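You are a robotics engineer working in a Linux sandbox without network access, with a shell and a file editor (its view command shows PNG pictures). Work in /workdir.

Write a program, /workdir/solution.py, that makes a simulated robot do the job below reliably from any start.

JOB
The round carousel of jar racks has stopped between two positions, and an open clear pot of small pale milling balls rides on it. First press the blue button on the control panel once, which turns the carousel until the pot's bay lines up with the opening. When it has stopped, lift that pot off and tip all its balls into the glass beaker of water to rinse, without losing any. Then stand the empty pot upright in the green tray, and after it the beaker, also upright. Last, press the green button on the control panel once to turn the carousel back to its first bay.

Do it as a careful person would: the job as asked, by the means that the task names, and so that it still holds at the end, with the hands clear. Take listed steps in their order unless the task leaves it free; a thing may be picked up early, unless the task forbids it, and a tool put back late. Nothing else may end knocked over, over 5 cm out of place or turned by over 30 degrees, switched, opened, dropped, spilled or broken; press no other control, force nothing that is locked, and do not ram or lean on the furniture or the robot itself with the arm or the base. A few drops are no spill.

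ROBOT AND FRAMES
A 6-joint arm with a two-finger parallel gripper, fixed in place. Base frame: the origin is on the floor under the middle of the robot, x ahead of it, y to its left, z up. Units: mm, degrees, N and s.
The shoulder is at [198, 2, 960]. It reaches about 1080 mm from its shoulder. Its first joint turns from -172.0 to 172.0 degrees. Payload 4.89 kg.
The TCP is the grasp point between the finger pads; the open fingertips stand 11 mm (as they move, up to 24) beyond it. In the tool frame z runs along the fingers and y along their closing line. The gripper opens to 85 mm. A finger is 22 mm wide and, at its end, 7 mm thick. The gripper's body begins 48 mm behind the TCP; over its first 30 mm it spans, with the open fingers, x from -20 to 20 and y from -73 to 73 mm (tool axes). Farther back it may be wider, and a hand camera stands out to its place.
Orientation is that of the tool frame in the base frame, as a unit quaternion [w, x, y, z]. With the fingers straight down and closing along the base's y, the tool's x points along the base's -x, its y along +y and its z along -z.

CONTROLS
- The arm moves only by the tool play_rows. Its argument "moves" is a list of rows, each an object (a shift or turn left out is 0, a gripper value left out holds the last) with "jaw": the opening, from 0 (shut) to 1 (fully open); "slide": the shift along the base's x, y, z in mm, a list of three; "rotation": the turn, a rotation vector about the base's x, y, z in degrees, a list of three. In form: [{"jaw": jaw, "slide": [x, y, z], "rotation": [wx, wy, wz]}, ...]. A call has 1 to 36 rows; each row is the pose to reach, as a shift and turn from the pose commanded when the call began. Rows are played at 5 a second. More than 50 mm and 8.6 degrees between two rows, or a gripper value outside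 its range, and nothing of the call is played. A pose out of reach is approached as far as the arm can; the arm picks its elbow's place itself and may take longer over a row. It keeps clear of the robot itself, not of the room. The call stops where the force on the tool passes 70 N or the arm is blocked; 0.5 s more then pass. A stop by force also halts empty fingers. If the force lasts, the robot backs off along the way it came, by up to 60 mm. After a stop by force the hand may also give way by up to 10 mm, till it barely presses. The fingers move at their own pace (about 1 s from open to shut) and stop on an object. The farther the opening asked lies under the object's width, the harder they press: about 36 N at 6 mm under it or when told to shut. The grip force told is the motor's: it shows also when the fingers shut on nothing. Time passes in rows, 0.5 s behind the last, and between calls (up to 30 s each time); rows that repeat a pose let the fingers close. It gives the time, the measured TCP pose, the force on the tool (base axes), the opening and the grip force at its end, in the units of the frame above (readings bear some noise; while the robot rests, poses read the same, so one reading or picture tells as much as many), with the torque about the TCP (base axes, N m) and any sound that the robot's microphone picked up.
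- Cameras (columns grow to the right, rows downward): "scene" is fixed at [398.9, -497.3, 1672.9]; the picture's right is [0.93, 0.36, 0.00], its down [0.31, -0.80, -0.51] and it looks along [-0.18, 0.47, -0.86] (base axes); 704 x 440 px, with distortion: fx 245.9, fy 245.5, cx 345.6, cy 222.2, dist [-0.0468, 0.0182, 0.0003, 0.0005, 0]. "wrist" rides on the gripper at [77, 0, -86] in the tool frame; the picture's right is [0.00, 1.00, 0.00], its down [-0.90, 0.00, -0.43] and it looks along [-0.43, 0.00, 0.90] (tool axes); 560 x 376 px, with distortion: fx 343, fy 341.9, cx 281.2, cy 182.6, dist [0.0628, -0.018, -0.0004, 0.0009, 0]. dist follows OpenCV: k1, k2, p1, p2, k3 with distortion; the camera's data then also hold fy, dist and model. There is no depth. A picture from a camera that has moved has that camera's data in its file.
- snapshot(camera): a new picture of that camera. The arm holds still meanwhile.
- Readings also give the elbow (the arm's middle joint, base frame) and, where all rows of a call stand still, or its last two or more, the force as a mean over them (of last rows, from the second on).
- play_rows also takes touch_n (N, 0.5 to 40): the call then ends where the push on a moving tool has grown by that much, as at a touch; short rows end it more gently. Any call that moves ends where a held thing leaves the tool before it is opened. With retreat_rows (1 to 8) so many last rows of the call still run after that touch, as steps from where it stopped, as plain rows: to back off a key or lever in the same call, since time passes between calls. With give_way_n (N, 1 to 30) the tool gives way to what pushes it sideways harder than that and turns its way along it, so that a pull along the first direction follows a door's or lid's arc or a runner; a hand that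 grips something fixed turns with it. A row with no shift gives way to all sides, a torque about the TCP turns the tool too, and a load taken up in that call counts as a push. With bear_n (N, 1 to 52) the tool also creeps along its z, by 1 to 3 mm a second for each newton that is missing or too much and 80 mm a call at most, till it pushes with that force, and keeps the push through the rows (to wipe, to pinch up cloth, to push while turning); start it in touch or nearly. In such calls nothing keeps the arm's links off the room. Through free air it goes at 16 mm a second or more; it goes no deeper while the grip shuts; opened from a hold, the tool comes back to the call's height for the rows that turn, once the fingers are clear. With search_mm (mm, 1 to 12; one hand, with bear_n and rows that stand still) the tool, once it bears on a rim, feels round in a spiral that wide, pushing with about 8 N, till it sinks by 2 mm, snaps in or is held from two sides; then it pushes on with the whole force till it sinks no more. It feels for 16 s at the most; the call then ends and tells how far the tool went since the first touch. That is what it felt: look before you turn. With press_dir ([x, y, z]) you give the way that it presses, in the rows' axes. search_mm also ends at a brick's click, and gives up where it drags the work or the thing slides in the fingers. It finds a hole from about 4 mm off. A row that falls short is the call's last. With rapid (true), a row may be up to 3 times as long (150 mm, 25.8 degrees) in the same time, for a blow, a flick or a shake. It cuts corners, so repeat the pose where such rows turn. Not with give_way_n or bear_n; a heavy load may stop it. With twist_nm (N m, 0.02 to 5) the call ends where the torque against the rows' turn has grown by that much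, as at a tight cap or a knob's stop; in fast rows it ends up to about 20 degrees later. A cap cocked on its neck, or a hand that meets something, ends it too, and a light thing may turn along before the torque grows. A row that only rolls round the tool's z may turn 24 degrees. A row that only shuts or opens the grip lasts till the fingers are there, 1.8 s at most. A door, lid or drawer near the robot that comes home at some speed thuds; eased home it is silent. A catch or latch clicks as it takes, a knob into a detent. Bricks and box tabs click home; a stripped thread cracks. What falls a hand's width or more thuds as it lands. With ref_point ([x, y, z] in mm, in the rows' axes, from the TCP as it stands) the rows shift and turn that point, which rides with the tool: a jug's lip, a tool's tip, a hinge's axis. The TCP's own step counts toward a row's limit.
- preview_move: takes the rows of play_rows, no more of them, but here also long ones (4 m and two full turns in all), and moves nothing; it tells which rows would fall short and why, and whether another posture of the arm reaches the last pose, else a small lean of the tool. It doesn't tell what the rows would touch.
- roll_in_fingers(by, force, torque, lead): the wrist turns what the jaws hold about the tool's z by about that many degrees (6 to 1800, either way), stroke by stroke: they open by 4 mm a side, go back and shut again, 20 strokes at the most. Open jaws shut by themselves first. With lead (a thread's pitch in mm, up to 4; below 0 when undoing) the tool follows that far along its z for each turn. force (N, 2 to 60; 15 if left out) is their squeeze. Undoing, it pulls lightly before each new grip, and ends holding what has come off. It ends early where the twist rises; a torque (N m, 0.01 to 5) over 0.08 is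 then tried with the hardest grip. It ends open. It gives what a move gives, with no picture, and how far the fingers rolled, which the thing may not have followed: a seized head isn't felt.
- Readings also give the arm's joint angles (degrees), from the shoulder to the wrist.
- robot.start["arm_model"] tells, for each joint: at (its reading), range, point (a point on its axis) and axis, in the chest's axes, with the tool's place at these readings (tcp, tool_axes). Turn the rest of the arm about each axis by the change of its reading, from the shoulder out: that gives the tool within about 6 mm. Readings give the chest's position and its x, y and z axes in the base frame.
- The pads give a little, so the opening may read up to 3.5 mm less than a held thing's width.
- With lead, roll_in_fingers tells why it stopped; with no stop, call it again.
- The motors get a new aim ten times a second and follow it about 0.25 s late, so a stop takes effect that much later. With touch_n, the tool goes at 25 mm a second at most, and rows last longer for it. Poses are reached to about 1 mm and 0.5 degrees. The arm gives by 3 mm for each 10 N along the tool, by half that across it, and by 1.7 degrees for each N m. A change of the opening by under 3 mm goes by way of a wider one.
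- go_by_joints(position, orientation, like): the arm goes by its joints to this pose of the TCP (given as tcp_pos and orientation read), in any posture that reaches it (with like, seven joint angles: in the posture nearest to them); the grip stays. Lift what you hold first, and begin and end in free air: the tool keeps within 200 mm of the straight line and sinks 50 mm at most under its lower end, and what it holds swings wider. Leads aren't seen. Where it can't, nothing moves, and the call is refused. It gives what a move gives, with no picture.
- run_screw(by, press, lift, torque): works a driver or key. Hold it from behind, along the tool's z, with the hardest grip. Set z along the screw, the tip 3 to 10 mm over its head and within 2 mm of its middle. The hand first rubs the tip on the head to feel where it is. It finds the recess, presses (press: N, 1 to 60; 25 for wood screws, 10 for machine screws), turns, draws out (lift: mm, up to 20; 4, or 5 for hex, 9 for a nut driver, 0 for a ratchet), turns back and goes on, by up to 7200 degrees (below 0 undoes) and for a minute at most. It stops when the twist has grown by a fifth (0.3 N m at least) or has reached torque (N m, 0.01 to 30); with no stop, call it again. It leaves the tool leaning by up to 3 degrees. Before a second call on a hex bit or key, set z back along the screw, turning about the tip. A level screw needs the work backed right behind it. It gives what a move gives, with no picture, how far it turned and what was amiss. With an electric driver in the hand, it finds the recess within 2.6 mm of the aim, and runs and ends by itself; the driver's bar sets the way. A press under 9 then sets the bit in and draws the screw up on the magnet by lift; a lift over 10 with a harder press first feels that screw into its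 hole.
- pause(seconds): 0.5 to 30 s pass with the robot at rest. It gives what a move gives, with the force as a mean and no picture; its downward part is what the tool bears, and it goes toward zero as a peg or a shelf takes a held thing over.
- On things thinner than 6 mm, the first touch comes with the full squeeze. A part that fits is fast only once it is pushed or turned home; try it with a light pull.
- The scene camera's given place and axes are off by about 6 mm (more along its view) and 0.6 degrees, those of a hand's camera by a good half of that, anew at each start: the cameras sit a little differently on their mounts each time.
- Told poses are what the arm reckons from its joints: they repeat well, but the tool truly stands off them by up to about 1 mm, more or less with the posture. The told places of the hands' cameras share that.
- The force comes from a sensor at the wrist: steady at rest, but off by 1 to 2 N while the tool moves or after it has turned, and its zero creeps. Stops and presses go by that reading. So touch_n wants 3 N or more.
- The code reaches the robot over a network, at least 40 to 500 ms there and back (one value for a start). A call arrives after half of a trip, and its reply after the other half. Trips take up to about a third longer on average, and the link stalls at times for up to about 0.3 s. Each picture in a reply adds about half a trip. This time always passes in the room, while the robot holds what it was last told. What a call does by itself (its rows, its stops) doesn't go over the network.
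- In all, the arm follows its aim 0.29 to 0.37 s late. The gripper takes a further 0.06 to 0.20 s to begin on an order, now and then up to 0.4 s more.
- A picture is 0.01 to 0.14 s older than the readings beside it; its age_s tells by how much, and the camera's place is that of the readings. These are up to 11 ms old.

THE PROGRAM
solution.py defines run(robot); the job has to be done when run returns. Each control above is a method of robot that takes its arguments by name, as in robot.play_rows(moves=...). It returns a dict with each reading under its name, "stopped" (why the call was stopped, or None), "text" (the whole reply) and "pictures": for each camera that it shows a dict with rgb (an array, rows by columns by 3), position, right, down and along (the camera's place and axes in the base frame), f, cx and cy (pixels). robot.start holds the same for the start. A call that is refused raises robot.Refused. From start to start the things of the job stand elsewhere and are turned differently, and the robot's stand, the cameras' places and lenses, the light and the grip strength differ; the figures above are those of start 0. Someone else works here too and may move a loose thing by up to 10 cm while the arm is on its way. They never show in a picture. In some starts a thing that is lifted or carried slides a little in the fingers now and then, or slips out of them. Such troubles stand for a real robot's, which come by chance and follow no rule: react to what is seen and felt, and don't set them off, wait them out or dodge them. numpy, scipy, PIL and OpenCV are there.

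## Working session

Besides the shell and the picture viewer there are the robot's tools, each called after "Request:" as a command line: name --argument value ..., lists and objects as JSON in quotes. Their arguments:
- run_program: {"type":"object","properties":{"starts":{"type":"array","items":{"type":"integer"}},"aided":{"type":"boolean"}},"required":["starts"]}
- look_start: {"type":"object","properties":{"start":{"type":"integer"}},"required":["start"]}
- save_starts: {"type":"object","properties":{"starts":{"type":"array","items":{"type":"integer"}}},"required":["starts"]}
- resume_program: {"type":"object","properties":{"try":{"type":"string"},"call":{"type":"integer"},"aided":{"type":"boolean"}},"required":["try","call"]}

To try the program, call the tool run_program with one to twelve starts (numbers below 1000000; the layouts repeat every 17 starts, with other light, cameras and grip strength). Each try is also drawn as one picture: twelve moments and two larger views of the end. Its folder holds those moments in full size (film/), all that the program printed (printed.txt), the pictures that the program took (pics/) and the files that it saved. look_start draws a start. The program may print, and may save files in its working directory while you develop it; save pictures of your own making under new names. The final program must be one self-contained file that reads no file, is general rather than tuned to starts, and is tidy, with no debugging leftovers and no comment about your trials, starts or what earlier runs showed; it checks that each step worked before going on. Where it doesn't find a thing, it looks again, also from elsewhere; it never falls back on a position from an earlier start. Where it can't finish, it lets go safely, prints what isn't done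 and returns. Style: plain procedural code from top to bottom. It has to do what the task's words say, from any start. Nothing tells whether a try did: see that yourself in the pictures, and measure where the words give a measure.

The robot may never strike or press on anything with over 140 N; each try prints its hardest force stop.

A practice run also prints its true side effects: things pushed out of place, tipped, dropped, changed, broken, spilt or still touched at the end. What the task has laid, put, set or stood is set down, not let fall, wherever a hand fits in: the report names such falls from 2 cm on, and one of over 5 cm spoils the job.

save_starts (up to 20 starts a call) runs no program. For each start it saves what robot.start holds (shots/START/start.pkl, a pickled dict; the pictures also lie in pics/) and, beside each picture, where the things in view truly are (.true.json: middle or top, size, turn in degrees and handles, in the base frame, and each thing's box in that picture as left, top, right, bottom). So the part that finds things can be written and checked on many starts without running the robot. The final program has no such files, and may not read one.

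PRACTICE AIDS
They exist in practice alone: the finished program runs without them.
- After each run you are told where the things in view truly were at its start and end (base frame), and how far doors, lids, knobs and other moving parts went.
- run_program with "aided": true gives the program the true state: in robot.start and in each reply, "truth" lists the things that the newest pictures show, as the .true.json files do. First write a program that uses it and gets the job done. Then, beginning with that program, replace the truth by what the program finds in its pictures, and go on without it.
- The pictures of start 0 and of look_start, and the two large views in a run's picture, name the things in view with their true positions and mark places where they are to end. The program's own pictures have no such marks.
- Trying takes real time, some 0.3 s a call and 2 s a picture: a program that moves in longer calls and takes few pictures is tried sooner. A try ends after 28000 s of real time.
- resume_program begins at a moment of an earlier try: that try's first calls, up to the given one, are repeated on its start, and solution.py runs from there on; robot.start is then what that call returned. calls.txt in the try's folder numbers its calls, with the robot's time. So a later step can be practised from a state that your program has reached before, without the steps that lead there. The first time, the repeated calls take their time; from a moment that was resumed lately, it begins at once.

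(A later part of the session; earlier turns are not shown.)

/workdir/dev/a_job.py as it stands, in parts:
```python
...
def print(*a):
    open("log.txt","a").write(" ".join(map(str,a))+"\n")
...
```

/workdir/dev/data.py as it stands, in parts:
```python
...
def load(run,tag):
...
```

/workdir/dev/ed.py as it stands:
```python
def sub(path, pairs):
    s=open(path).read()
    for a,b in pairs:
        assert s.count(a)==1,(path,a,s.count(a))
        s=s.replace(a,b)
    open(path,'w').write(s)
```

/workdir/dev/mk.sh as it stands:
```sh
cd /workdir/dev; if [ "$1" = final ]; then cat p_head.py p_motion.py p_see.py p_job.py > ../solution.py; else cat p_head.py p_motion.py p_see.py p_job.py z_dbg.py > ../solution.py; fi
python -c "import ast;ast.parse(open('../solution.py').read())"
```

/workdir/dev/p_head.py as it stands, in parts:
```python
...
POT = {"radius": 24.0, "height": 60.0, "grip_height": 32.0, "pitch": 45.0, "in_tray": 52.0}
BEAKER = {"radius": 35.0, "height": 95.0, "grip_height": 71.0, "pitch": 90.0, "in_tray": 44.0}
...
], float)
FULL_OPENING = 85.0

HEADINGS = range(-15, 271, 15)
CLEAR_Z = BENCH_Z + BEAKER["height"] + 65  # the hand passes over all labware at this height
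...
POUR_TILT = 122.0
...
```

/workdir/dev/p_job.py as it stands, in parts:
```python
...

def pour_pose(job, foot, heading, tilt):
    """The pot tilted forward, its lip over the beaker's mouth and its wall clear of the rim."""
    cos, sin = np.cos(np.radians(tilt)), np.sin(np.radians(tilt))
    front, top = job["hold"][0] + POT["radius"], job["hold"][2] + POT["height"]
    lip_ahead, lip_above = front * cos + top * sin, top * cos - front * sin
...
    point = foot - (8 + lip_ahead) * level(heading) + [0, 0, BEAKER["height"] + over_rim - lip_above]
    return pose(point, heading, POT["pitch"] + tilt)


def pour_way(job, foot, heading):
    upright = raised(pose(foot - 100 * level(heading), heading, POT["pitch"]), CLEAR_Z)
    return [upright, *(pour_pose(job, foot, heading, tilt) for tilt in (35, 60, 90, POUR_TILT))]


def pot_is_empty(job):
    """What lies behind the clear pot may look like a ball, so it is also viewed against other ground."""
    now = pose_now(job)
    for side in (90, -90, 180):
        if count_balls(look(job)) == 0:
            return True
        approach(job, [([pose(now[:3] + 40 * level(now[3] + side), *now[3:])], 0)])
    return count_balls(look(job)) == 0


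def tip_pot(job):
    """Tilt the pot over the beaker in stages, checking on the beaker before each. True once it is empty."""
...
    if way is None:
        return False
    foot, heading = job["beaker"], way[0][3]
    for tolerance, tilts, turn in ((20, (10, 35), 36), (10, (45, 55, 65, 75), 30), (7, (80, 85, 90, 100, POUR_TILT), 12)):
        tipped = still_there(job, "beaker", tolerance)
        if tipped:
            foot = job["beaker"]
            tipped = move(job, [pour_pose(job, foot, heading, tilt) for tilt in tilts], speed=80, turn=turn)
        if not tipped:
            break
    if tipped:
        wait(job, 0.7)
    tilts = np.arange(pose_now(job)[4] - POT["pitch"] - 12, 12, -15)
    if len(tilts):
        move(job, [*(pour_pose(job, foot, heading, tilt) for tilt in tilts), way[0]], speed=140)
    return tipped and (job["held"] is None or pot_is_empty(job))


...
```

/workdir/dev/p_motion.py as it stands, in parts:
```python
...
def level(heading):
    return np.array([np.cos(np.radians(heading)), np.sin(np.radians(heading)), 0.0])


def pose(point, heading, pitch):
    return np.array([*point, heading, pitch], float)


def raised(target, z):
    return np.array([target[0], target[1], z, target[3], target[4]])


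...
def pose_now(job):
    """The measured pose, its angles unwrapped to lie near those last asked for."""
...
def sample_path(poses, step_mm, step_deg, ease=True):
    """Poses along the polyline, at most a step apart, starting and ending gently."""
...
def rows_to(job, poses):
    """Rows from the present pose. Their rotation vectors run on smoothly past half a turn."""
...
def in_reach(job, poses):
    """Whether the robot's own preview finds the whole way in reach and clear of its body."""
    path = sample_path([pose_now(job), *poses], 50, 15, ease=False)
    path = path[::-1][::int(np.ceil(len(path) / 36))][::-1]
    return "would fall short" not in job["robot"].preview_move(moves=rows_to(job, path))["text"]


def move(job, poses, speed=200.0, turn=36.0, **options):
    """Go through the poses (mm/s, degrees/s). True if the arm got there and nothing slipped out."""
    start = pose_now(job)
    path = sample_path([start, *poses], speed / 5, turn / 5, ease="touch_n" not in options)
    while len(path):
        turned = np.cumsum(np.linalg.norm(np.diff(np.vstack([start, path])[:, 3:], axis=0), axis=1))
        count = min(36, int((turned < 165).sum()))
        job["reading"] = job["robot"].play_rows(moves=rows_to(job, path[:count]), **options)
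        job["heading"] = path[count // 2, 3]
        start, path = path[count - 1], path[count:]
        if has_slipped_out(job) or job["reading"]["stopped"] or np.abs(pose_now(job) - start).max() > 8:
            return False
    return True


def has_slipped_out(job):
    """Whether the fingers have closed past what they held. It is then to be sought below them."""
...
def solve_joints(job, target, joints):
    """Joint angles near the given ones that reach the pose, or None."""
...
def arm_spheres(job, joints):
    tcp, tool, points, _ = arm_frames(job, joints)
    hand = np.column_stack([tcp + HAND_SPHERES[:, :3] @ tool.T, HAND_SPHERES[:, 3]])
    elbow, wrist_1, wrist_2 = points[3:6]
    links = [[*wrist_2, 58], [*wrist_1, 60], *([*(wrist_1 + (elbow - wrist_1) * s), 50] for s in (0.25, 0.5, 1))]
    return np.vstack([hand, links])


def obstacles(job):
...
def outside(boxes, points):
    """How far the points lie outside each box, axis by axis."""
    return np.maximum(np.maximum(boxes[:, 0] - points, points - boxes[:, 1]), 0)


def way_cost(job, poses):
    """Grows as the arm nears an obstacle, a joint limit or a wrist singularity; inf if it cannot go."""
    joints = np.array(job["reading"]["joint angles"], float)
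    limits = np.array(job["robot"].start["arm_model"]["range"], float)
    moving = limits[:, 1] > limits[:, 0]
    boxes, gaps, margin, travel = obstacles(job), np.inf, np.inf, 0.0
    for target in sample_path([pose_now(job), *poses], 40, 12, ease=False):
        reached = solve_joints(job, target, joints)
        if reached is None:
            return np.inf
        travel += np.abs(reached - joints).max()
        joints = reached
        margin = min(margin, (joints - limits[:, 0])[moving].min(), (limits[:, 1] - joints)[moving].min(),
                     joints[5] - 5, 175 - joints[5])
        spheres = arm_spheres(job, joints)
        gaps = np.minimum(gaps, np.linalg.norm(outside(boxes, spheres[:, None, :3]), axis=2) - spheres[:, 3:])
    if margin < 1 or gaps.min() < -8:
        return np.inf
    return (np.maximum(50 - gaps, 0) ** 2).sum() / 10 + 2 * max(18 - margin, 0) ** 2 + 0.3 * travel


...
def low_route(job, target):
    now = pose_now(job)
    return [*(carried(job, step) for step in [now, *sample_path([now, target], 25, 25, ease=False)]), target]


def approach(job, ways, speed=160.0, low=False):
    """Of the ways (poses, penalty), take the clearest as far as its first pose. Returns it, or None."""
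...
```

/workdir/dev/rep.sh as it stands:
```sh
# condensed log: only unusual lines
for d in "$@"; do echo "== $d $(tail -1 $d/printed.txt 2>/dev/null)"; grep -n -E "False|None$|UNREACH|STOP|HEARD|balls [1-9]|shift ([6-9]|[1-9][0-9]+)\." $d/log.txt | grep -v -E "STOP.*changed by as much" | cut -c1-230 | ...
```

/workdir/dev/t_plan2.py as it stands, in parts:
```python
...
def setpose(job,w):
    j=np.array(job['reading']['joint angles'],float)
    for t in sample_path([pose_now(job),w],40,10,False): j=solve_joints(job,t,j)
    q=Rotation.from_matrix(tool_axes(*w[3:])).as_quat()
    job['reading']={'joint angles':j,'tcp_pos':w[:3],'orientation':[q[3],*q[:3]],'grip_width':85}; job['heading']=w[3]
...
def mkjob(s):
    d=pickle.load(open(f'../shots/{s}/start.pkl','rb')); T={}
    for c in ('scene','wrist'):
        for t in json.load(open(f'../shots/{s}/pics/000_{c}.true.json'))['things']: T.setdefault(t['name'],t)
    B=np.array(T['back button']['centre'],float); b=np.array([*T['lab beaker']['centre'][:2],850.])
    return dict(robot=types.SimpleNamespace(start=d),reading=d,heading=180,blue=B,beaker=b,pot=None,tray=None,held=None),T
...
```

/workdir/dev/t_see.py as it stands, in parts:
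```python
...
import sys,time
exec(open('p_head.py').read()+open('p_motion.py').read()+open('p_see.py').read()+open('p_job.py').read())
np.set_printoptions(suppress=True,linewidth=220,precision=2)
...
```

Request:
run_program --starts '[47,52,53,54,55,56,57,58]'

```text
start 47: the program ran to its end; ended at 159 s after 88 calls; force stops 0; side effects: none; picture: runs/017_start47/film.png
truly, at the start (base frame, mm): back button middle [602.0, -575.0, 1018.0], slid to -0.0 (shut 0.0, open 4.0); ball pot middle [825.0, -37.0, 913.0], turned -36.0 degrees; lab beaker middle [295.0, -335.0, 897.0], turned 164.0 degrees; jar tray top [518.0, -417.0, 854.0], turned -45.0 degrees; next button middle [602.0, -630.0, 1018.0], slid to -0.0 (shut 0.0, open 4.0); jar tray middle [518.0, -417.0, 864.0], turned -45.0 degrees
truly, at the end (base frame, mm): back button middle [602.0, -575.0, 1018.0], slid to -0.0 (shut 0.0, open 4.0); ball pot middle [478.0, -382.0, 884.0], turned -121.0 degrees; lab beaker middle [552.0, -447.0, 901.0], turned -141.0 degrees; jar tray top [518.0, -417.0, 854.0], turned -45.0 degrees; next button middle [602.0, -630.0, 1018.0], slid to -0.0 (shut 0.0, open 4.0); cell light switch middle [597.0, -685.0, 1016.0], turned to 90.0 degrees (shut 0.0, open 90.0); emergency stop button middle [580.0, -740.0, 1093.0], slid to 0.0 (shut 0.0, open 8.0); cell power switch middle [598.0, -740.0, 1016.0], turned to 90.0 degrees (shut 0.0, open 90.0); crucible middle [533.0, -695.0, 872.0], turned -90.0 degrees; crucible middle [533.0, -740.0, 872.0], turned -53.0 degrees; jar tray middle [518.0, -417.0, 864.0], turned -45.0 degrees; firing tray middle [535.0, -720.0, 857.0], turned -92.0 degrees; jar mixer middle [495.0, -945.0, 900.0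], turned -90.0 degrees
truly, parts that move: back button slides from 0 (shut) to 4 (open) mm: -0 at the start, -0 to 3.2 on the way, -0 at the end; next button slides from 0 (shut) to 4 (open) mm: -0 at the start, -0 to 3.2 on the way, -0 at the end; cell light switch turns from 0 (shut) to 90 (open) degrees: 90 at the start, 90 to 90 on the way, 90 at the end; emergency stop button slides from 0 (shut) to 8 (open) mm: 0 at the start, 0 to 0 on the way, 0 at the end; cell power switch turns from 0 (shut) to 90 (open) degrees: 90 at the start, 90 to 90 on the way, 90 at the end
Done.

start 52: the program ran to its end; ended at 88 s after 61 calls; force stops 0; side effects: none; picture: runs/017_start52/film.png
truly, at the start (base frame, mm): back button middle [652.0, -575.0, 1018.0], slid to -0.0 (shut 0.0, open 4.0); ball pot middle [860.0, -66.0, 913.0], turned 172.0 degrees; lab beaker middle [504.0, -590.0, 897.0], turned 129.0 degrees; jar tray top [448.0, -381.0, 854.0], turned 123.0 degrees; next button middle [652.0, -630.0, 1018.0], slid to -0.0 (shut 0.0, open 4.0)
truly, at the end (base frame, mm): back button middle [652.0, -575.0, 1018.0], slid to -0.0 (shut 0.0, open 4.0); ball pot middle [862.0, -337.0, 913.0], turned -136.0 degrees; lab beaker middle [504.0, -590.0, 897.0], turned 129.0 degrees; jar tray top [448.0, -381.0, 854.0], turned 123.0 degrees; next button middle [652.0, -630.0, 1018.0], slid to -0.0 (shut 0.0, open 4.0); jar lid middle [822.0, -178.0, 934.0], turned 95.0 degrees; jar lid middle [861.0, -178.0, 934.0], turned 134.0 degrees; jar lid middle [900.0, -178.0, 934.0], turned -78.0 degrees; sample jar middle [822.0, -178.0, 911.0], turned 95.0 degrees; sample jar middle [861.0, -178.0, 911.0], turned 134.0 degrees; sample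 jar middle [900.0, -178.0, 911.0], turned -78.0 degrees; jar lid middle [822.0, -138.0, 934.0], turned -148.0 degrees; jar lid middle [938.0, -178.0, 934.0], turned 160.0 degrees; jar lid middle [1007.0, -412.0, 934.0], turned -174.0 degrees; jar lid middle [861.0, -138.0, 934.0], turned -22.0 degrees; jar lid middle [899.0, -138.0, 934.0], turned 23.0 degrees
truly, parts that move: back button slides from 0 (shut) to 4 (open) mm: -0 at the start, -0 to 3 on the way, -0 at the end; next button slides from 0 (shut) to 4 (open) mm: -0 at the start, -0 to -0 on the way, -0 at the end; cell light switch turns from 0 (shut) to 90 (open) degrees: 90 at the start, 90 to 90 on the way, 90 at the end; emergency stop button slides from 0 (shut) to 8 (open) mm: 0 at the start, 0 to 0 on the way, 0 at the end; cell power switch turns from 0 (shut) to 90 (open) degrees: 90 at the start, 90 to 90 on the way, 90 at the end
Not done: tipping the balls into the beaker; standing the pot in the tray; standing the beaker in the tray; turning the carousel back with the green button.

start 53: the program ran to its end; ended at 145 s after 85 calls; force stops 0; side effects: none; picture: runs/017_start53/film.png
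truly, at the start (base frame, mm): back button middle [652.0, -525.0, 1018.0], slid to -0.0 (shut 0.0, open 4.0); ball pot middle [848.0, -3.0, 913.0], turned 166.0 degrees; lab beaker middle [398.0, -388.0, 897.0], turned -157.0 degrees; jar tray top [404.0, -99.0, 854.0], turned -67.0 degrees; next button middle [652.0, -580.0, 1018.0], slid to -0.0 (shut 0.0, open 4.0)
truly, at the end (base frame, mm): back button middle [652.0, -525.0, 1018.0], slid to -0.0 (shut 0.0, open 4.0); ball pot middle [424.0, -149.0, 884.0], turned -23.0 degrees; lab beaker middle [387.0, -57.0, 901.0], turned -147.0 degrees; jar tray top [404.0, -99.0, 854.0], turned -67.0 degrees; next button middle [652.0, -580.0, 1018.0], slid to -0.0 (shut 0.0, open 4.0); cell light switch middle [647.0, -635.0, 1016.0], turned to 90.0 degrees (shut 0.0, open 90.0); emergency stop button middle [630.0, -690.0, 1093.0], slid to 0.0 (shut 0.0, open 8.0); cell power switch middle [648.0, -690.0, 1016.0], turned to 90.0 degrees (shut 0.0, open 90.0); crucible middle [583.0, -645.0, 872.0], turned -90.0 degrees; crucible middle [583.0, -690.0, 872.0], turned -53.0 degrees; firing tray middle [585.0, -670.0, 857.0], turned -92.0 degrees; mixer hood middle [550.0, -895.0, 977.0], turned to -0.0 degrees (shut 0.0, open 80.0); mixer cup middle [550.0, -895.0, 940.0], turned to -0.0 degrees (shut 0.0, open 360.0); jar mixer middle [545.0, -895.0, 900.0], turned -90.0 degrees; mixer start button middle [434.0, -903.0, 890.0], slid to -0.0 (shut 0.0, open 4.0)
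truly, parts that move: back button slides from 0 (shut) to 4 (open) mm: -0 at the start, -0 to 3.1 on the way, -0 at the end; next button slides from 0 (shut) to 4 (open) mm: -0 at the start, -0 to 3.2 on the way, -0 at the end; emergency stop button slides from 0 (shut) to 8 (open) mm: 0 at the start, 0 to 0 on the way, 0 at the end; cell light switch turns from 0 (shut) to 90 (open) degrees: 90 at the start, 90 to 90 on the way, 90 at the end; cell power switch turns from 0 (shut) to 90 (open) degrees: 90 at the start, 90 to 90 on the way, 90 at the end; mixer hood turns from 0 (shut) to 80 (open) degrees: -0 at the start, -0 to -0 on the way, -0 at the end; mixer cup turns from 0 (shut) to 360 (open) degrees: -0 at the start, -0 to -0 on the way, -0 at the end; mixer start button slides from 0 (shut) to 4 (open) mm: -0 at the start, -0 to -0 on the way, -0 at the end
Done.

start 54: the program ran to its end; ended at 163 s after 86 calls; force stops 0; side effects: none; picture: runs/017_start54/film.png
truly, at the start (base frame, mm): back button middle [602.0, -575.0, 1018.0], slid to -0.0 (shut 0.0, open 4.0); ball pot middle [811.0, -51.0, 913.0], turned -50.0 degrees; lab beaker middle [319.0, -468.0, 897.0], turned -33.0 degrees; jar tray top [552.0, -321.0, 854.0], turned 73.0 degrees; next button middle [602.0, -630.0, 1018.0], slid to -0.0 (shut 0.0, open 4.0)
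truly, at the end (base frame, mm): back button middle [602.0, -575.0, 1018.0], slid to -0.0 (shut 0.0, open 4.0); ball pot middle [538.0, -375.0, 884.0], turned 88.0 degrees; lab beaker middle [563.0, -276.0, 901.0], turned -18.0 degrees; jar tray top [552.0, -321.0, 854.0], turned 73.0 degrees; next button middle [602.0, -630.0, 1018.0], slid to -0.0 (shut 0.0, open 4.0); cell light switch middle [597.0, -685.0, 1016.0], turned to 90.0 degrees (shut 0.0, open 90.0); emergency stop button middle [580.0, -740.0, 1093.0], slid to 0.0 (shut 0.0, open 8.0); cell power switch middle [598.0, -740.0, 1016.0], turned to 90.0 degrees (shut 0.0, open 90.0); crucible middle [533.0, -695.0, 872.0], turned -90.0 degrees; crucible middle [533.0, -740.0, 872.0], turned -53.0 degrees; firing tray middle [535.0, -720.0, 857.0], turned -92.0 degrees; jar tray middle [552.0, -321.0, 864.0], turned 73.0 degrees; mixer hood middle [500.0, -945.0, 977.0], turned to -0.0 degrees (shut 0.0, open 80.0); mixer cup middle [500.0, -945.0, 940.0], turned to -0.0 degrees (shut 0.0, open 360.0); jar mixer middle [495.0, -945.0, 900.0], turned -90.0 degrees; mixer start button middle [384.0, -953.0, 890.0], slid to -0.0 (shut 0.0, open 4.0)
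truly, parts that move: back button slides from 0 (shut) to 4 (open) mm: -0 at the start, -0 to 3.3 on the way, -0 at the end; next button slides from 0 (shut) to 4 (open) mm: -0 at the start, -0 to 3.3 on the way, -0 at the end; cell light switch turns from 0 (shut) to 90 (open) degrees: 90 at the start, 90 to 90 on the way, 90 at the end; emergency stop button slides from 0 (shut) to 8 (open) mm: 0 at the start, 0 to 0 on the way, 0 at the end; cell power switch turns from 0 (shut) to 90 (open) degrees: 90 at the start, 90 to 90 on the way, 90 at the end; mixer hood turns from 0 (shut) to 80 (open) degrees: -0 at the start, -0 to -0 on the way, -0 at the end; mixer cup turns from 0 (shut) to 360 (open) degrees: -0 at the start, -0 to -0 on the way, -0 at the end; mixer start button slides from 0 (shut) to 4 (open) mm: -0 at the start, -0 to -0 on the way, -0 at the end
Done.

start 55: the program ran to its end; ended at 138 s after 87 calls; force stops 0; side effects: none; picture: runs/017_start55/film.png
truly, at the start (base frame, mm): back button middle [652.0, -525.0, 1018.0], slid to -0.0 (shut 0.0, open 4.0); ball pot middle [874.0, -12.0, 913.0], turned -58.0 degrees; lab beaker middle [434.0, -422.0, 897.0], turned 77.0 degrees; jar tray top [453.0, -161.0, 854.0], turned -140.0 degrees; next button middle [652.0, -580.0, 1018.0], slid to -0.0 (shut 0.0, open 4.0)
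truly, at the end (base frame, mm): back button middle [652.0, -525.0, 1018.0], slid to -0.0 (shut 0.0, open 4.0); ball pot middle [415.0, -194.0, 884.0], turned 38.0 degrees; lab beaker middle [490.0, -132.0, 901.0], turned -157.0 degrees; jar tray top [453.0, -161.0, 854.0], turned -140.0 degrees; next button middle [652.0, -580.0, 1018.0], slid to -0.0 (shut 0.0, open 4.0); cell light switch middle [647.0, -635.0, 1016.0], turned to 90.0 degrees (shut 0.0, open 90.0); emergency stop button middle [630.0, -690.0, 1093.0], slid to 0.0 (shut 0.0, open 8.0); cell power switch middle [648.0, -690.0, 1016.0], turned to 90.0 degrees (shut 0.0, open 90.0); crucible middle [583.0, -645.0, 872.0], turned -90.0 degrees; crucible middle [583.0, -690.0, 872.0], turned -53.0 degrees; firing tray middle [585.0, -670.0, 857.0], turned -92.0 degrees; jar mixer middle [545.0, -895.0, 900.0], turned -90.0 degrees; jar tray middle [453.0, -161.0, 864.0], turned -140.0 degrees
truly, parts that move: back button slides from 0 (shut) to 4 (open) mm: -0 at the start, -0 to 3.1 on the way, -0 at the end; next button slides from 0 (shut) to 4 (open) mm: -0 at the start, -0 to 3.1 on the way, -0 at the end; emergency stop button slides from 0 (shut) to 8 (open) mm: 0 at the start, 0 to 0 on the way, 0 at the end; cell light switch turns from 0 (shut) to 90 (open) degrees: 90 at the start, 90 to 90 on the way, 90 at the end; cell power switch turns from 0 (shut) to 90 (open) degrees: 90 at the start, 90 to 90 on the way, 90 at the end; mixer hood turns from 0 (shut) to 80 (open) degrees: -0 at the start, -0 to -0 on the way, -0 at the end
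Done.

start 56: the program ran to its end; ended at 152 s after 86 calls; force stops 0; side effects: none; picture: runs/017_start56/film.png
truly, at the start (base frame, mm): back button middle [652.0, -525.0, 1018.0], slid to -0.0 (shut 0.0, open 4.0); ball pot middle [861.0, -1.0, 913.0], turned -50.0 degrees; lab beaker middle [325.0, -388.0, 897.0], turned 87.0 degrees; jar tray top [457.0, 12.0, 854.0], turned 106.0 degrees; next button middle [652.0, -580.0, 1018.0], slid to -0.0 (shut 0.0, open 4.0)
truly, at the end (base frame, mm): back button middle [652.0, -525.0, 1018.0], slid to -0.0 (shut 0.0, open 4.0); ball pot middle [472.0, -41.0, 884.0], turned 117.0 degrees; lab beaker middle [446.0, 59.0, 901.0], turned -172.0 degrees; jar tray top [457.0, 12.0, 854.0], turned 106.0 degrees; next button middle [652.0, -580.0, 1018.0], slid to -0.0 (shut 0.0, open 4.0); cell light switch middle [647.0, -635.0, 1016.0], turned to 90.0 degrees (shut 0.0, open 90.0); emergency stop button middle [630.0, -690.0, 1093.0], slid to 0.0 (shut 0.0, open 8.0); cell power switch middle [648.0, -690.0, 1016.0], turned to 90.0 degrees (shut 0.0, open 90.0); crucible middle [583.0, -645.0, 872.0], turned -90.0 degrees; crucible middle [583.0, -690.0, 872.0], turned -53.0 degrees; firing tray middle [585.0, -670.0, 857.0], turned -92.0 degrees; jar mixer middle [545.0, -895.0, 900.0], turned -90.0 degrees
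truly, parts that move: back button slides from 0 (shut) to 4 (open) mm: -0 at the start, -0 to 3.2 on the way, -0 at the end; next button slides from 0 (shut) to 4 (open) mm: -0 at the start, -0 to 3.3 on the way, -0 at the end; emergency stop button slides from 0 (shut) to 8 (open) mm: 0 at the start, 0 to 0 on the way, 0 at the end; cell light switch turns from 0 (shut) to 90 (open) degrees: 90 at the start, 90 to 90 on the way, 90 at the end; cell power switch turns from 0 (shut) to 90 (open) degrees: 90 at the start, 90 to 90 on the way, 90 at the end; mixer hood turns from 0 (shut) to 80 (open) degrees: -0 at the start, -0 to -0 on the way, -0 at the end; ethanol pump slides from 0 (shut) to 20 (open) mm: -0 at the start, -0 to -0 on the way, -0 at the end
Done.

start 57: the program ran to its end; ended at 163 s after 106 calls; force stops 0; side effects: none; picture: runs/017_start57/film.png
truly, at the start (base frame, mm): back button middle [702.0, -525.0, 1018.0], slid to -0.0 (shut 0.0, open 4.0); ball pot middle [906.0, -7.0, 913.0], turned -79.0 degrees; lab beaker middle [518.0, -424.0, 897.0], turned 66.0 degrees; jar tray top [678.0, -184.0, 854.0], turned 170.0 degrees; next button middle [702.0, -580.0, 1018.0], slid to -0.0 (shut 0.0, open 4.0)
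truly, at the end (base frame, mm): back button middle [702.0, -525.0, 1018.0], slid to -0.0 (shut 0.0, open 4.0); ball pot middle [727.0, -194.0, 884.0], turned -13.0 degrees; lab beaker middle [636.0, -179.0, 901.0], turned 73.0 degrees; jar tray top [678.0, -184.0, 854.0], turned 170.0 degrees; next button middle [702.0, -580.0, 1018.0], slid to -0.0 (shut 0.0, open 4.0); cell light switch middle [697.0, -635.0, 1016.0], turned to 90.0 degrees (shut 0.0, open 90.0); emergency stop button middle [680.0, -690.0, 1093.0], slid to 0.0 (shut 0.0, open 8.0); cell power switch middle [698.0, -690.0, 1016.0], turned to 90.0 degrees (shut 0.0, open 90.0); crucible middle [633.0, -645.0, 872.0], turned -90.0 degrees; crucible middle [633.0, -690.0, 872.0], turned -53.0 degrees; firing tray middle [635.0, -670.0, 857.0], turned -92.0 degrees; jar mixer middle [595.0, -895.0, 900.0], turned -90.0 degrees; jar tray middle [678.0, -184.0, 864.0], turned 170.0 degrees
truly, parts that move: back button slides from 0 (shut) to 4 (open) mm: -0 at the start, -0 to 3.2 on the way, -0 at the end; next button slides from 0 (shut) to 4 (open) mm: -0 at the start, -0 to 3.1 on the way, -0 at the end; cell light switch turns from 0 (shut) to 90 (open) degrees: 90 at the start, 90 to 90 on the way, 90 at the end; emergency stop button slides from 0 (shut) to 8 (open) mm: 0 at the start, 0 to 0 on the way, 0 at the end; cell power switch turns from 0 (shut) to 90 (open) degrees: 90 at the start, 90 to 90 on the way, 90 at the end; mixer hood turns from 0 (shut) to 80 (open) degrees: -0 at the start, -0 to -0 on the way, -0 at the end; mixer start button slides from 0 (shut) to 4 (open) mm: -0 at the start, -0 to -0 on the way, -0 at the end; mixer time dial turns from 0 (shut) to 90 (open) degrees: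 0 at the start, 0 to 0 on the way, 0 at the end
Done.

start 58: the program ran to its end; ended at 144 s after 89 calls; force stops 0; side effects: none; picture: runs/017_start58/film.png
truly, at the start (base frame, mm): back button middle [652.0, -575.0, 1018.0], slid to -0.0 (shut 0.0, open 4.0); ball pot middle [856.0, -63.0, 913.0], turned 60.0 degrees; lab beaker middle [369.0, -210.0, 897.0], turned 90.0 degrees; jar tray top [527.0, -193.0, 854.0], turned -77.0 degrees; next button middle [652.0, -630.0, 1018.0], slid to -0.0 (shut 0.0, open 4.0); ethanol pump middle [645.0, 250.0, 1046.0], slid to -0.0 (shut 0.0, open 20.0); jar lid middle [591.0, 55.0, 901.0], turned -90.0 degrees; jar lid middle [591.0, -25.0, 901.0], turned -50.0 degrees; slurry jar middle [591.0, 55.0, 878.0], turned -90.0 degrees; sample jar middle [591.0, -25.0, 878.0], turned -50.0 degrees; transfer rack middle [610.0, 15.0, 858.0], turned -90.0 degrees; ethanol dispenser middle [621.0, 250.0, 936.0], turned -90.0 degrees; jar tray middle [527.0, -193.0, 864.0], turned -77.0 degrees
truly, at the end (base frame, mm): back button middle [652.0, -575.0, 1018.0], slid to -0.0 (shut 0.0, open 4.0); ball pot middle [538.0, -244.0, 884.0], turned -146.0 degrees; lab beaker middle [518.0, -151.0, 901.0], turned -165.0 degrees; jar tray top [527.0, -193.0, 854.0], turned -77.0 degrees; next button middle [652.0, -630.0, 1018.0], slid to -0.0 (shut 0.0, open 4.0); cell light switch middle [647.0, -685.0, 1016.0], turned to 90.0 degrees (shut 0.0, open 90.0); emergency stop button middle [630.0, -740.0, 1093.0], slid to 0.0 (shut 0.0, open 8.0); cell power switch middle [648.0, -740.0, 1016.0], turned to 90.0 degrees (shut 0.0, open 90.0); crucible middle [583.0, -695.0, 872.0], turned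 -90.0 degrees; crucible middle [583.0, -740.0, 872.0], turned -53.0 degrees; firing tray middle [585.0, -720.0, 857.0], turned -92.0 degrees; jar mixer middle [545.0, -945.0, 900.0], turned -90.0 degrees
truly, parts that move: back button slides from 0 (shut) to 4 (open) mm: -0 at the start, -0 to 3 on the way, -0 at the end; next button slides from 0 (shut) to 4 (open) mm: -0 at the start, -0 to 3 on the way, -0 at the end; ethanol pump slides from 0 (shut) to 20 (open) mm: -0 at the start, -0 to -0 on the way, -0 at the end; cell light switch turns from 0 (shut) to 90 (open) degrees: 90 at the start, 90 to 90 on the way, 90 at the end; emergency stop button slides from 0 (shut) to 8 (open) mm: 0 at the start, 0 to 0 on the way, 0 at the end; cell power switch turns from 0 (shut) to 90 (open) degrees: 90 at the start, 90 to 90 on the way, 90 at the end
Done.
```

```bash
cd /workdir/runs; sed -n '20,44p' 017_start52/log.txt | cut -c1-150; N=12 sh ../dev/rep.sh 017_start{47,53,54,55,56,57,58}
```

```text
< pick_up True  w 46.2
> tip_pot [] t 48.9
  UNREACH [489.8, -599.5, 988.2, 45.0, 167.0]
  STOP t 55.4 [452.0, -656.7, 1015.0, 58.0, 44.8] w 46.2 F [-0.1, -0.3, -0.2]  None
  approach None
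< tip_pot False  w 46.2
> locate ['beaker'] t 55.4
  approach [323.4, -689.7, 1065.0, 30.0, 45.0]
  #11 spot beaker True [502.8, -588.4, 850.0] score 0.92 shift 2.9 reach 130.0 310 ('hold', [0.5, -0.6, -31.5])
< locate True  w 46.2
> tip_pot [] t 57.8
  UNREACH [489.2, -602.0, 983.9, 45.0, 167.0]
  UNREACH [489.2, -602.0, 983.9, 45.0, 167.0]
  approach None
< tip_pot False  w 46.2
> locate ['beaker'] t 57.8
  approach [322.6, -692.5, 1065.0, 30.0, 45.0]
  #12 spot beaker True [502.4, -588.5, 850.0] score 0.92 shift 0.4 reach 130.0 310 ('hold', [0.5, -0.6, -31.5])
< locate True  w 46.2
> tip_pot [] t 60.7
  UNREACH [488.9, -602.1, 983.9, 45.0, 167.0]
  UNREACH [488.9, -602.1, 983.9, 45.0, 167.0]
  approach None
< tip_pot False  w 46.2
> locate ['beaker'] t 60.7
== 017_start47 Done.
22:  UNREACH [277.6, -338.9, 990.2, 15.0, 167.0]
== 017_start53 Done.
30:  #15 spot tray True [404.3, -102.0, 113.8] score 0.43 shift 7.7 reach 130.0  ('hold', [2.0, 0.6, -31.0])
== 017_start54 Done.
== 017_start55 Done.
== 017_start56 Done.
30:  #15 spot tray True [457.4, 10.2, 105.9] score 0.44 shift 6.9 reach 130.0  ('hold', [1.0, 0.0, -33.0])
== 017_start57 Done.
47:  STOP t 109.4 [619.4, -204.2, 991.3, 74.3, 90.5] w 58.1 F [0.1, 1.0, 0.8]  stopped in row 13: the held thing left the tool; the commanded pose is now the measured one
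48:  approach None
49:< put_in_tray False  w 58.1
53:    #20 spot beaker True [572.2, -287.8, 854.0] score 0.94 shift 96.0 reach 130.0 240 
== 017_start58 Done.
3:  #1 spot beaker False None score 0.65 shift None reach 400.0 0 
```

```bash
cd /workdir/dev; cat > t14.py <<'E'
from t_plan2 import *
import sys
def jobfrom(f,s):
    r=pickle.load(open(f,'rb')); job=r['job']; job['reading']=r['reading']
    job['robot']=types.SimpleNamespace(start=pickle.load(open(f'../shots/{s%17}/start.pkl','rb'))); return job
def explain(job,poses):
    joints = np.array(job["reading"]["joint angles"], float); limits = np.array(job["robot"].start["arm_model"]["range"], float)
    boxes=obstacles(job); gaps=np.inf; J=[]
    for target in sample_path([pose_now(job), *poses], 40, 12, ease=False):
        joints = solve_joints(job, target, joints)
        if joints is None: return 'noIK'
        J.append(joints); sp=arm_spheres(job,joints)
        gaps = np.minimum(gaps, np.linalg.norm(outside(boxes, sp[:, None, :3]), axis=2) - sp[:, 3:])
    J=np.array(J); i=np.unravel_index(gaps.argmin(),gaps.shape)
    return f'gap {gaps.min():.0f} sph{i[0]} box{i[1]} last {J[-1]} j5 {J[:,5].min():.0f}..{J[:,5].max():.0f} j4 {J[:,4].min():.0f}..{J[:,4].max():.0f} j6 {J[:,6].min():.0f}..{J[:,6].max():.0f}'
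if __name__=='__main__':
  for f in ('10','11'):
    job=jobfrom(f'../runs/017_start52/{f}.pkl',52); print(job['beaker'],job['blue'],pose_now(job))
    for h in HEADINGS:
        w=pour_way(job,job['beaker'],h); r=low_route(job,w[0])+w[1:]
        if f=='10' or h<100: print(h,'%.0f'%way_cost(job,r),explain(job,r))
E
python t14.py; sed -n '28,34p' ../runs/017_start52/calls.txt
```

```text
[ 504. -586.  854.] [ 652. -575. 1020.] [ 632. -337.  948.    0.   45.]
-15 inf noIK
0 inf noIK
15 inf gap -52 sph6 box2 last [-48.  67.   0.  22.  26. 150. 156.] j5 45..150 j4 26..162 j6 76..156
30 inf gap -47 sph6 box2 last [-47.  52.   0.  55.  62. 162. 136.] j5 45..162 j4 62..160 j6 60..136
45 1136 gap 7 sph6 box2 last [-46.  46.   0.  79. 131. 167.  84.] j5 45..167 j4 63..159 j6 46..124
60 inf noIK
75 inf noIK
90 inf noIK
105 inf noIK
120 inf noIK
135 inf noIK
150 inf noIK
165 inf noIK
180 inf noIK
195 inf noIK
210 inf noIK
225 inf noIK
240 inf noIK
255 inf noIK
270 inf noIK
[ 504. -586.  854.] [ 652. -575. 1020.] [ 324. -690. 1065.   30.   45.]
-15 inf noIK
0 inf noIK
15 inf gap -52 sph6 box2 last [-48.  67.   0.  22.  26. 150. 156.] j5 47..150 j4 26..104 j6 49..156
30 inf gap -48 sph6 box2 last [-47.  52.   0.  55.  62. 162. 136.] j5 50..162 j4 62..103 j6 49..136
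45 1122 gap 7 sph6 box2 last [-46.  46.   0.  79. 131. 167.  84.] j5 53..167 j4 58..131 j6 44..84
60 inf noIK
75 inf noIK
90 inf noIK
28 43.6 s play_rows
29 45.3 s play_rows
30 48.9 s play_rows
31 49.0 s snapshot
32 49.8 s preview_move
33 50.2 s preview_move
34 55.4 s play_rows
```

```bash
cd /workdir/dev; cat > t15.py <<'E'
from t14 import *
job=jobfrom('../runs/017_start52/10.pkl',52)
for h in (-15,0,60,75,90,105,135,180,225,270):
    w=pour_way(job,job['beaker'],h); r=low_route(job,w[0])+w[1:]
    joints=np.array(job["reading"]["joint angles"], float); J=[]
    for t in sample_path([pose_now(job), *r], 40, 12, ease=False):
        j=solve_joints(job,t,joints)
        if j is None: print(h,t,joints,J[-2]); break
        joints=j; J.append(j)
E
python t15.py; python - <<'E'
import pickle
d=pickle.load(open('/workdir/shots/1/start.pkl','rb')); m=d['arm_model']
for k,v in m.items(): print(k,v)
E
```

```text
-15 [ 473. -577.  986.  -15.  144.] [-57.  56.   0.  30.  52. 117. 147.] [-59.  46.   0.  46.  69. 111. 141.]
0 [ 478. -586.  987.    0.  155.] [-53.  58.   0.  31.  50. 130. 141.] [-56.  49.   0.  44.  67. 123. 132.]
60 [ 457. -666. 1010.   60.   49.] [-78.  64.   0.  11.  40.  60.  36.] [-77.  50.   0.  39.  58.  56.  43.]
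75 [ 500. -633. 1018.   64.   45.] [-73.  52.   0.  35.  54.  57.  40.] [-72.  42.   0.  54.  69.  53.  50.]
90 [ 534. -603. 1018.   69.   45.] [-70.  51.   0.  38.  56.  57.  41.] [-69.  40.   0.  57.  72.  52.  52.]
105 [ 553. -603. 1018.   81.   45.] [-68.  63.   0.  13.  40.  61.  33.] [-67.  46.   0.  46.  62.  55.  45.]
135 [ 597. -531.  999.   82.   45.] [-63.  53.   0.  39.  57.  59.  36.] [-64.  44.   0.  61.  76.  53.  48.]
180 [ 615. -483.  950.  106.   45.] [-57.  63.   0.  23.  44.  70.  21.] [-59.  53.   0.  42.  57.  64.  30.]
225 [ 596. -447.  947.  140.   45.] [-51.  69.   0.  10.  34.  89.   1.] [-52.  62.   0.  23.  41.  82.   8.]
270 [ 504. -553.  986.  270.  144.] [ -67.   58.    0.   26.   44.   75. -163.] [ -66.   47.    0.   44.   63.   78. -159.]
at [-107.29, -4.12, 0.0, 81.7, 77.59, 89.98, -107.25]
range [[-170.0, 170.0], [-95.0, 112.0], [0.0, 0.0], [2.0, 164.0], [-66.0, 273.0], [-170.0, 170.0], [-175.0, 175.0]]
point [[60.0, 0.0, 0.0], [191.8, -41.0, 0.0], [191.8, -41.0, 0.0], [75.8, 27.1, 423.9], [-38.0, -338.4, 508.2], [83.3, -376.2, 508.2], [53.6, -471.7, 408.2]]
axis [[0.0, 0.0, 1.0], [0.9548, -0.2971, 0.0], [0.0, 0.0, 0.0], [0.9548, -0.2971, 0.0], [-0.9548, 0.2971, 0.0], [0.2971, 0.9548, -0.0002], [0.0003, -0.0003, -1.0]]
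slides [False, False, False, False, False, False, False]
tcp [53.6, -471.7, 266.2]
tool_axes [[-1.0, 0.0007, -0.0003], [0.0007, 1.0, -0.0003], [0.0003, -0.0003, -1.0]]
```

```bash
cd /workdir/dev; python - <<'E'
from ed import sub
sub('p_motion.py',[('''                     joints[5] - 5, 175 - joints[5])''','''                     joints[3] - 15, joints[5] - 5, 168 - joints[5])'''),
('''"""Grows as the arm nears an obstacle, a joint limit or a wrist singularity; inf if it cannot go."""''','''"""Grows as the arm nears an obstacle, a joint limit or a straight elbow or wrist; inf if it cannot go."""''')])
s=open('p_job.py').read()
i=s.index('def pour_pose('); j=s.index('def pot_is_empty(')
s=s[:i]+'''def pour_pose(job, foot, headings, tilt):
    """The pot tilted forward, its lip over the beaker's mouth and its wall clear of the rim.

    Before any ball can roll out, the hand swings round the beaker from the first heading to the second."""
    heading = np.interp(tilt, [0, 60], headings)
    cos, sin = np.cos(np.radians(tilt)), np.sin(np.radians(tilt))
    front, top = job["hold"][0] + POT["radius"], job["hold"][2] + POT["height"]
    lip_ahead, lip_above = front * cos + top * sin, top * cos - front * sin
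    over_rim = 11 + (24 * cos + min(POT["height"] * cos, 30 * cos / sin) if tilt < 90 else 15 * cos)
    point = foot - (8 + lip_ahead) * level(heading) + [0, 0, BEAKER["height"] + over_rim - lip_above]
    return pose(point, heading, POT["pitch"] + tilt)


def pour_way(job, foot, headings):
    upright = raised(pose(foot - 100 * level(headings[0]), headings[0], POT["pitch"]), CLEAR_Z)
    return [upright, *(pour_pose(job, foot, headings, tilt) for tilt in (35, 60, 90, POUR_TILT))]


'''+s[j:]
open('p_job.py','w').write(s)
sub('p_job.py',[('''    way = approach(job, [(pour_way(job, job["beaker"], heading), 0) for heading in HEADINGS], 140, low=True)
''','''    ways = [(pour_way(job, job["beaker"], (heading, heading + swing)), abs(swing))
            for heading in HEADINGS for swing in (0, -45, 45)]
    way = approach(job, ways, 140, low=True)
'''),('''foot, heading = job["beaker"], way[0][3]''','''foot, headings = job["beaker"], (way[0][3], way[-1][3])'''),
('''move(job, [pour_pose(job, foot, heading, tilt) for''','''move(job, [pour_pose(job, foot, headings, tilt) for'''),
('''[*(pour_pose(job, foot, heading, tilt) for tilt in tilts), way[0]]''','''[*(pour_pose(job, foot, headings, tilt) for tilt in tilts), way[0]]''')])
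E
cat > t16.py <<'E'
from t14 import *
from multiprocessing import Pool
def f(a):
    s,b=a
    job,T=mkjob(s); B=job['blue']
    if b is not None: job['beaker']=np.array([B[0]+b[0],B[1]+b[1],850])
    setpose(job,pose([380,-380,1280],90,80)); setpose(job,pose([330,-400,1280],0,45)); setpose(job,pose([B[0]-20,B[1]+250,948],0,45))
    job['held']='pot'; job['hold']=np.array([0,0,-32.]); t=time.process_time(); C=[]
    for h in HEADINGS:
        for sw in (0,-45,45):
            w=pour_way(job,job['beaker'],(h,h+sw)); C.append((way_cost(job,low_route(job,w[0])+w[1:])+abs(sw),h,sw))
    C.sort()
    return f"{s} {job['beaker'][:2]-B[:2]} n={sum(np.isfinite(c[0]) for c in C)} "+' '.join(f'{c[0]:.0f}:{c[1]}/{c[2]}' for c in C[:4])+f' {time.process_time()-t:.1f}s'
with Pool(8) as P:
    for r in P.map(f,[(s,None) for s in range(17)]+[(s,(x,y)) for s in (1,6,16) for x,y in ((-130,-70),(-340,-70),(-340,420),(-100,420),(-100,100))]): print(r)
E
nproc; OMP_NUM_THREADS=1 python t16.py
```

```text
2
0 [-160.  109.] n=20 237:30/0 270:-15/45 271:90/0 298:75/-45 0.9s
1 [-148.  -15.] n=5 307:30/45 351:45/45 425:15/45 1369:45/0 0.8s
2 [-254.  137.] n=35 221:15/0 252:75/0 280:60/-45 286:30/45 0.9s
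3 [-282.  107.] n=35 254:15/0 256:0/0 276:105/0 284:90/0 1.0s
4 [-218.  103.] n=23 252:75/0 284:30/45 285:15/0 290:90/0 0.9s
5 [-327.  137.] n=47 207:15/0 263:60/-45 308:0/0 317:135/45 1.0s
6 [-184.  101.] n=17 265:30/0 284:75/0 293:-15/45 308:45/45 0.9s
7 [-283.  365.] n=31 275:30/0 290:210/0 305:195/0 314:45/0 1.0s
8 [-229.   57.] n=14 286:75/0 300:60/0 311:30/45 324:60/45 1.0s
9 [-252.  398.] n=29 273:45/0 313:30/0 327:90/-45 341:210/0 1.0s
10 [-243.   -3.] n=12 288:60/0 298:75/0 316:60/45 317:15/45 1.0s
11 [-296.  -28.] n=20 290:75/0 298:15/0 300:60/0 307:45/45 1.1s
12 [-245.  365.] n=26 269:45/0 316:90/-45 326:210/0 375:165/45 1.0s
13 [-307.  240.] n=29 205:15/0 262:60/-45 271:135/45 294:225/-45 1.0s
14 [-194.  -63.] n=7 293:30/45 328:45/45 370:60/45 500:60/0 0.9s
15 [-336.  251.] n=29 243:195/0 265:15/0 269:30/0 285:150/45 1.1s
16 [-257.  -24.] n=20 290:75/0 292:60/0 310:90/0 314:60/45 1.0s
1 [-130.  -70.] n=2 515:30/45 1176:15/45 inf:-15/-45 inf:-15/0 0.8s
1 [-340.  -70.] n=11 312:30/45 316:0/0 334:15/45 415:45/0 1.0s
1 [-340.  420.] n=19 333:45/0 359:90/-45 434:75/-45 499:30/0 1.0s
1 [-100.  420.] n=29 363:195/45 380:75/45 400:90/45 410:105/0 0.9s
1 [-100.  100.] n=12 299:30/45 336:45/45 391:60/45 574:30/0 0.8s
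6 [-130.  -70.] n=3 500:30/45 795:45/45 1327:15/45 inf:-15/-45 0.7s
6 [-340.  -70.] n=16 306:45/45 308:30/45 318:15/45 331:0/0 1.0s
6 [-340.  420.] n=23 276:60/0 336:105/-45 364:90/-45 384:45/0 1.0s
6 [-100.  420.] n=30 367:75/45 382:195/45 388:195/0 389:90/45 0.9s
6 [-100.  100.] n=12 322:45/45 385:60/45 417:30/45 446:75/0 0.8s
16 [-130.  -70.] n=5 508:30/45 546:45/45 647:60/45 1206:60/0 0.9s
16 [-340.  -70.] n=30 287:75/0 309:45/45 310:60/0 312:60/45 1.1s
16 [-340.  420.] n=0 inf:-15/-45 inf:-15/0 inf:-15/45 inf:0/-45 1.0s
16 [-100.  420.] n=20 353:75/45 363:195/45 425:120/0 488:210/45 0.9s
16 [-100.  100.] n=15 328:45/45 386:60/45 391:30/45 413:75/0 0.9s
```

```bash
cd /workdir; cat dev/p_head.py dev/p_motion.py > solution.py; cat >> solution.py <<'E'
def run(robot):
    job={"robot":robot,"reading":robot.start,"heading":0,"held":None}
    move(job,[[450,-300,1150,0,60]])
    now=pose_now(job)
    P=[pose(now[:3],h,60) for h in np.arange(8,161,8)]+[pose(now[:3],160,60+p) for p in (8,16)]
    rows=rows_to(job,P); print(np.linalg.norm(np.diff([r['rotation'] for r in rows],axis=0),axis=1)[-3:])
    try: print(robot.play_rows(moves=rows)['text'][:100])
    except robot.Refused as e: print('REF',e)
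E
```

```text
(no output)
```

Request:
resume_program --try "runs/013_start47" --call 28

```text
start 47: the program ran to its end; ended at 60 s after 2 calls; force stops 0; side effects: ball pot is still touched; picture: runs/018_start47/film.png
truly, at the start (base frame, mm): back button middle [602.0, -575.0, 1018.0], slid to -0.0 (shut 0.0, open 4.0); ball pot middle [825.0, -37.0, 913.0], turned -36.0 degrees; lab beaker middle [295.0, -335.0, 897.0], turned 164.0 degrees; jar tray top [518.0, -417.0, 854.0], turned -45.0 degrees; next button middle [602.0, -630.0, 1018.0], slid to -0.0 (shut 0.0, open 4.0); jar tray middle [518.0, -417.0, 864.0], turned -45.0 degrees
truly, at the end (base frame, mm): back button middle [602.0, -575.0, 1018.0], slid to -0.0 (shut 0.0, open 4.0); ball pot middle [449.0, -300.0, 1147.0], turned 176.0 degrees; lab beaker middle [295.0, -335.0, 897.0], turned 164.0 degrees; jar tray top [518.0, -417.0, 854.0], turned -45.0 degrees; next button middle [602.0, -630.0, 1018.0], slid to -0.0 (shut 0.0, open 4.0); jar tray middle [518.0, -417.0, 864.0], turned -45.0 degrees; jar lid middle [541.0, -25.0, 901.0], turned -50.0 degrees; sample jar middle [541.0, -25.0, 878.0], turned -50.0 degrees; jar lid middle [772.0, -178.0, 934.0], turned 95.0 degrees; jar lid middle [772.0, -138.0, 934.0], turned -148.0 degrees; cell light switch middle [597.0, -685.0, 1016.0], turned to 90.0 degrees (shut 0.0, open 90.0); jar lid middle [772.0, -97.0, 934.0], turned 81.0 degrees; jar lid middle [811.0, -178.0, 934.0], turned 134.0 degrees; jar lid middle [541.0, 55.0, 901.0], turned -90.0 degrees; transfer rack middle [560.0, 15.0, 858.0], turned -90.0 degrees
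truly, parts that move: back button slides from 0 (shut) to 4 (open) mm: -0 at the start, -0 to -0 on the way, -0 at the end; next button slides from 0 (shut) to 4 (open) mm: -0 at the start, -0 to -0 on the way, -0 at the end; cell light switch turns from 0 (shut) to 90 (open) degrees: 90 at the start, 90 to 90 on the way, 90 at the end
[ 8.00000725 11.32354331 11.32777564]
time_s: 60.2
tcp_pos: [449.9, -299.7, 1150.0]
orientation: [-0.122, 0.17, 0.978, 0.02]
wrist_force:
```

```bash
cd /workdir/dev; python - <<'E'
from ed import sub
sub('p_motion.py',[('''    start = pose_now(job)
    path = sample_path([start, *poses], speed / 5, turn / 5, ease="touch_n" not in options)
    while len(path):
        turned = np.cumsum(np.linalg.norm(np.diff(np.vstack([start, path])[:, 3:], axis=0), axis=1))
        count = min(36, int((turned < 165).sum()))
        job["reading"] = job["robot"].play_rows(moves=rows_to(job, path[:count]), **options)
        job["heading"] = path[count // 2, 3]
        start, path = path[count - 1], path[count:]
        if has_slipped_out(job) or job["reading"]["stopped"] or np.abs(pose_now(job) - start).max() > 8:
            return False
''','''    path = sample_path([pose_now(job), *poses], speed / 5, turn / 5, ease="touch_n" not in options)
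    for part in np.split(path, range(MOST_ROWS, len(path), MOST_ROWS)):
        job["reading"] = job["robot"].play_rows(moves=rows_to(job, part), **options)
        job["heading"] = part[len(part) // 2, 3]
        if has_slipped_out(job) or job["reading"]["stopped"] or np.abs(pose_now(job) - part[-1]).max() > 8:
            return False
'''),('len(path) / 36','len(path) / MOST_ROWS')])
sub('p_head.py',[('FULL_OPENING = 85.0\n','FULL_OPENING, MOST_ROWS = 85.0, 36\n')])
E
sh mk.sh
```

```text
(no output)
```

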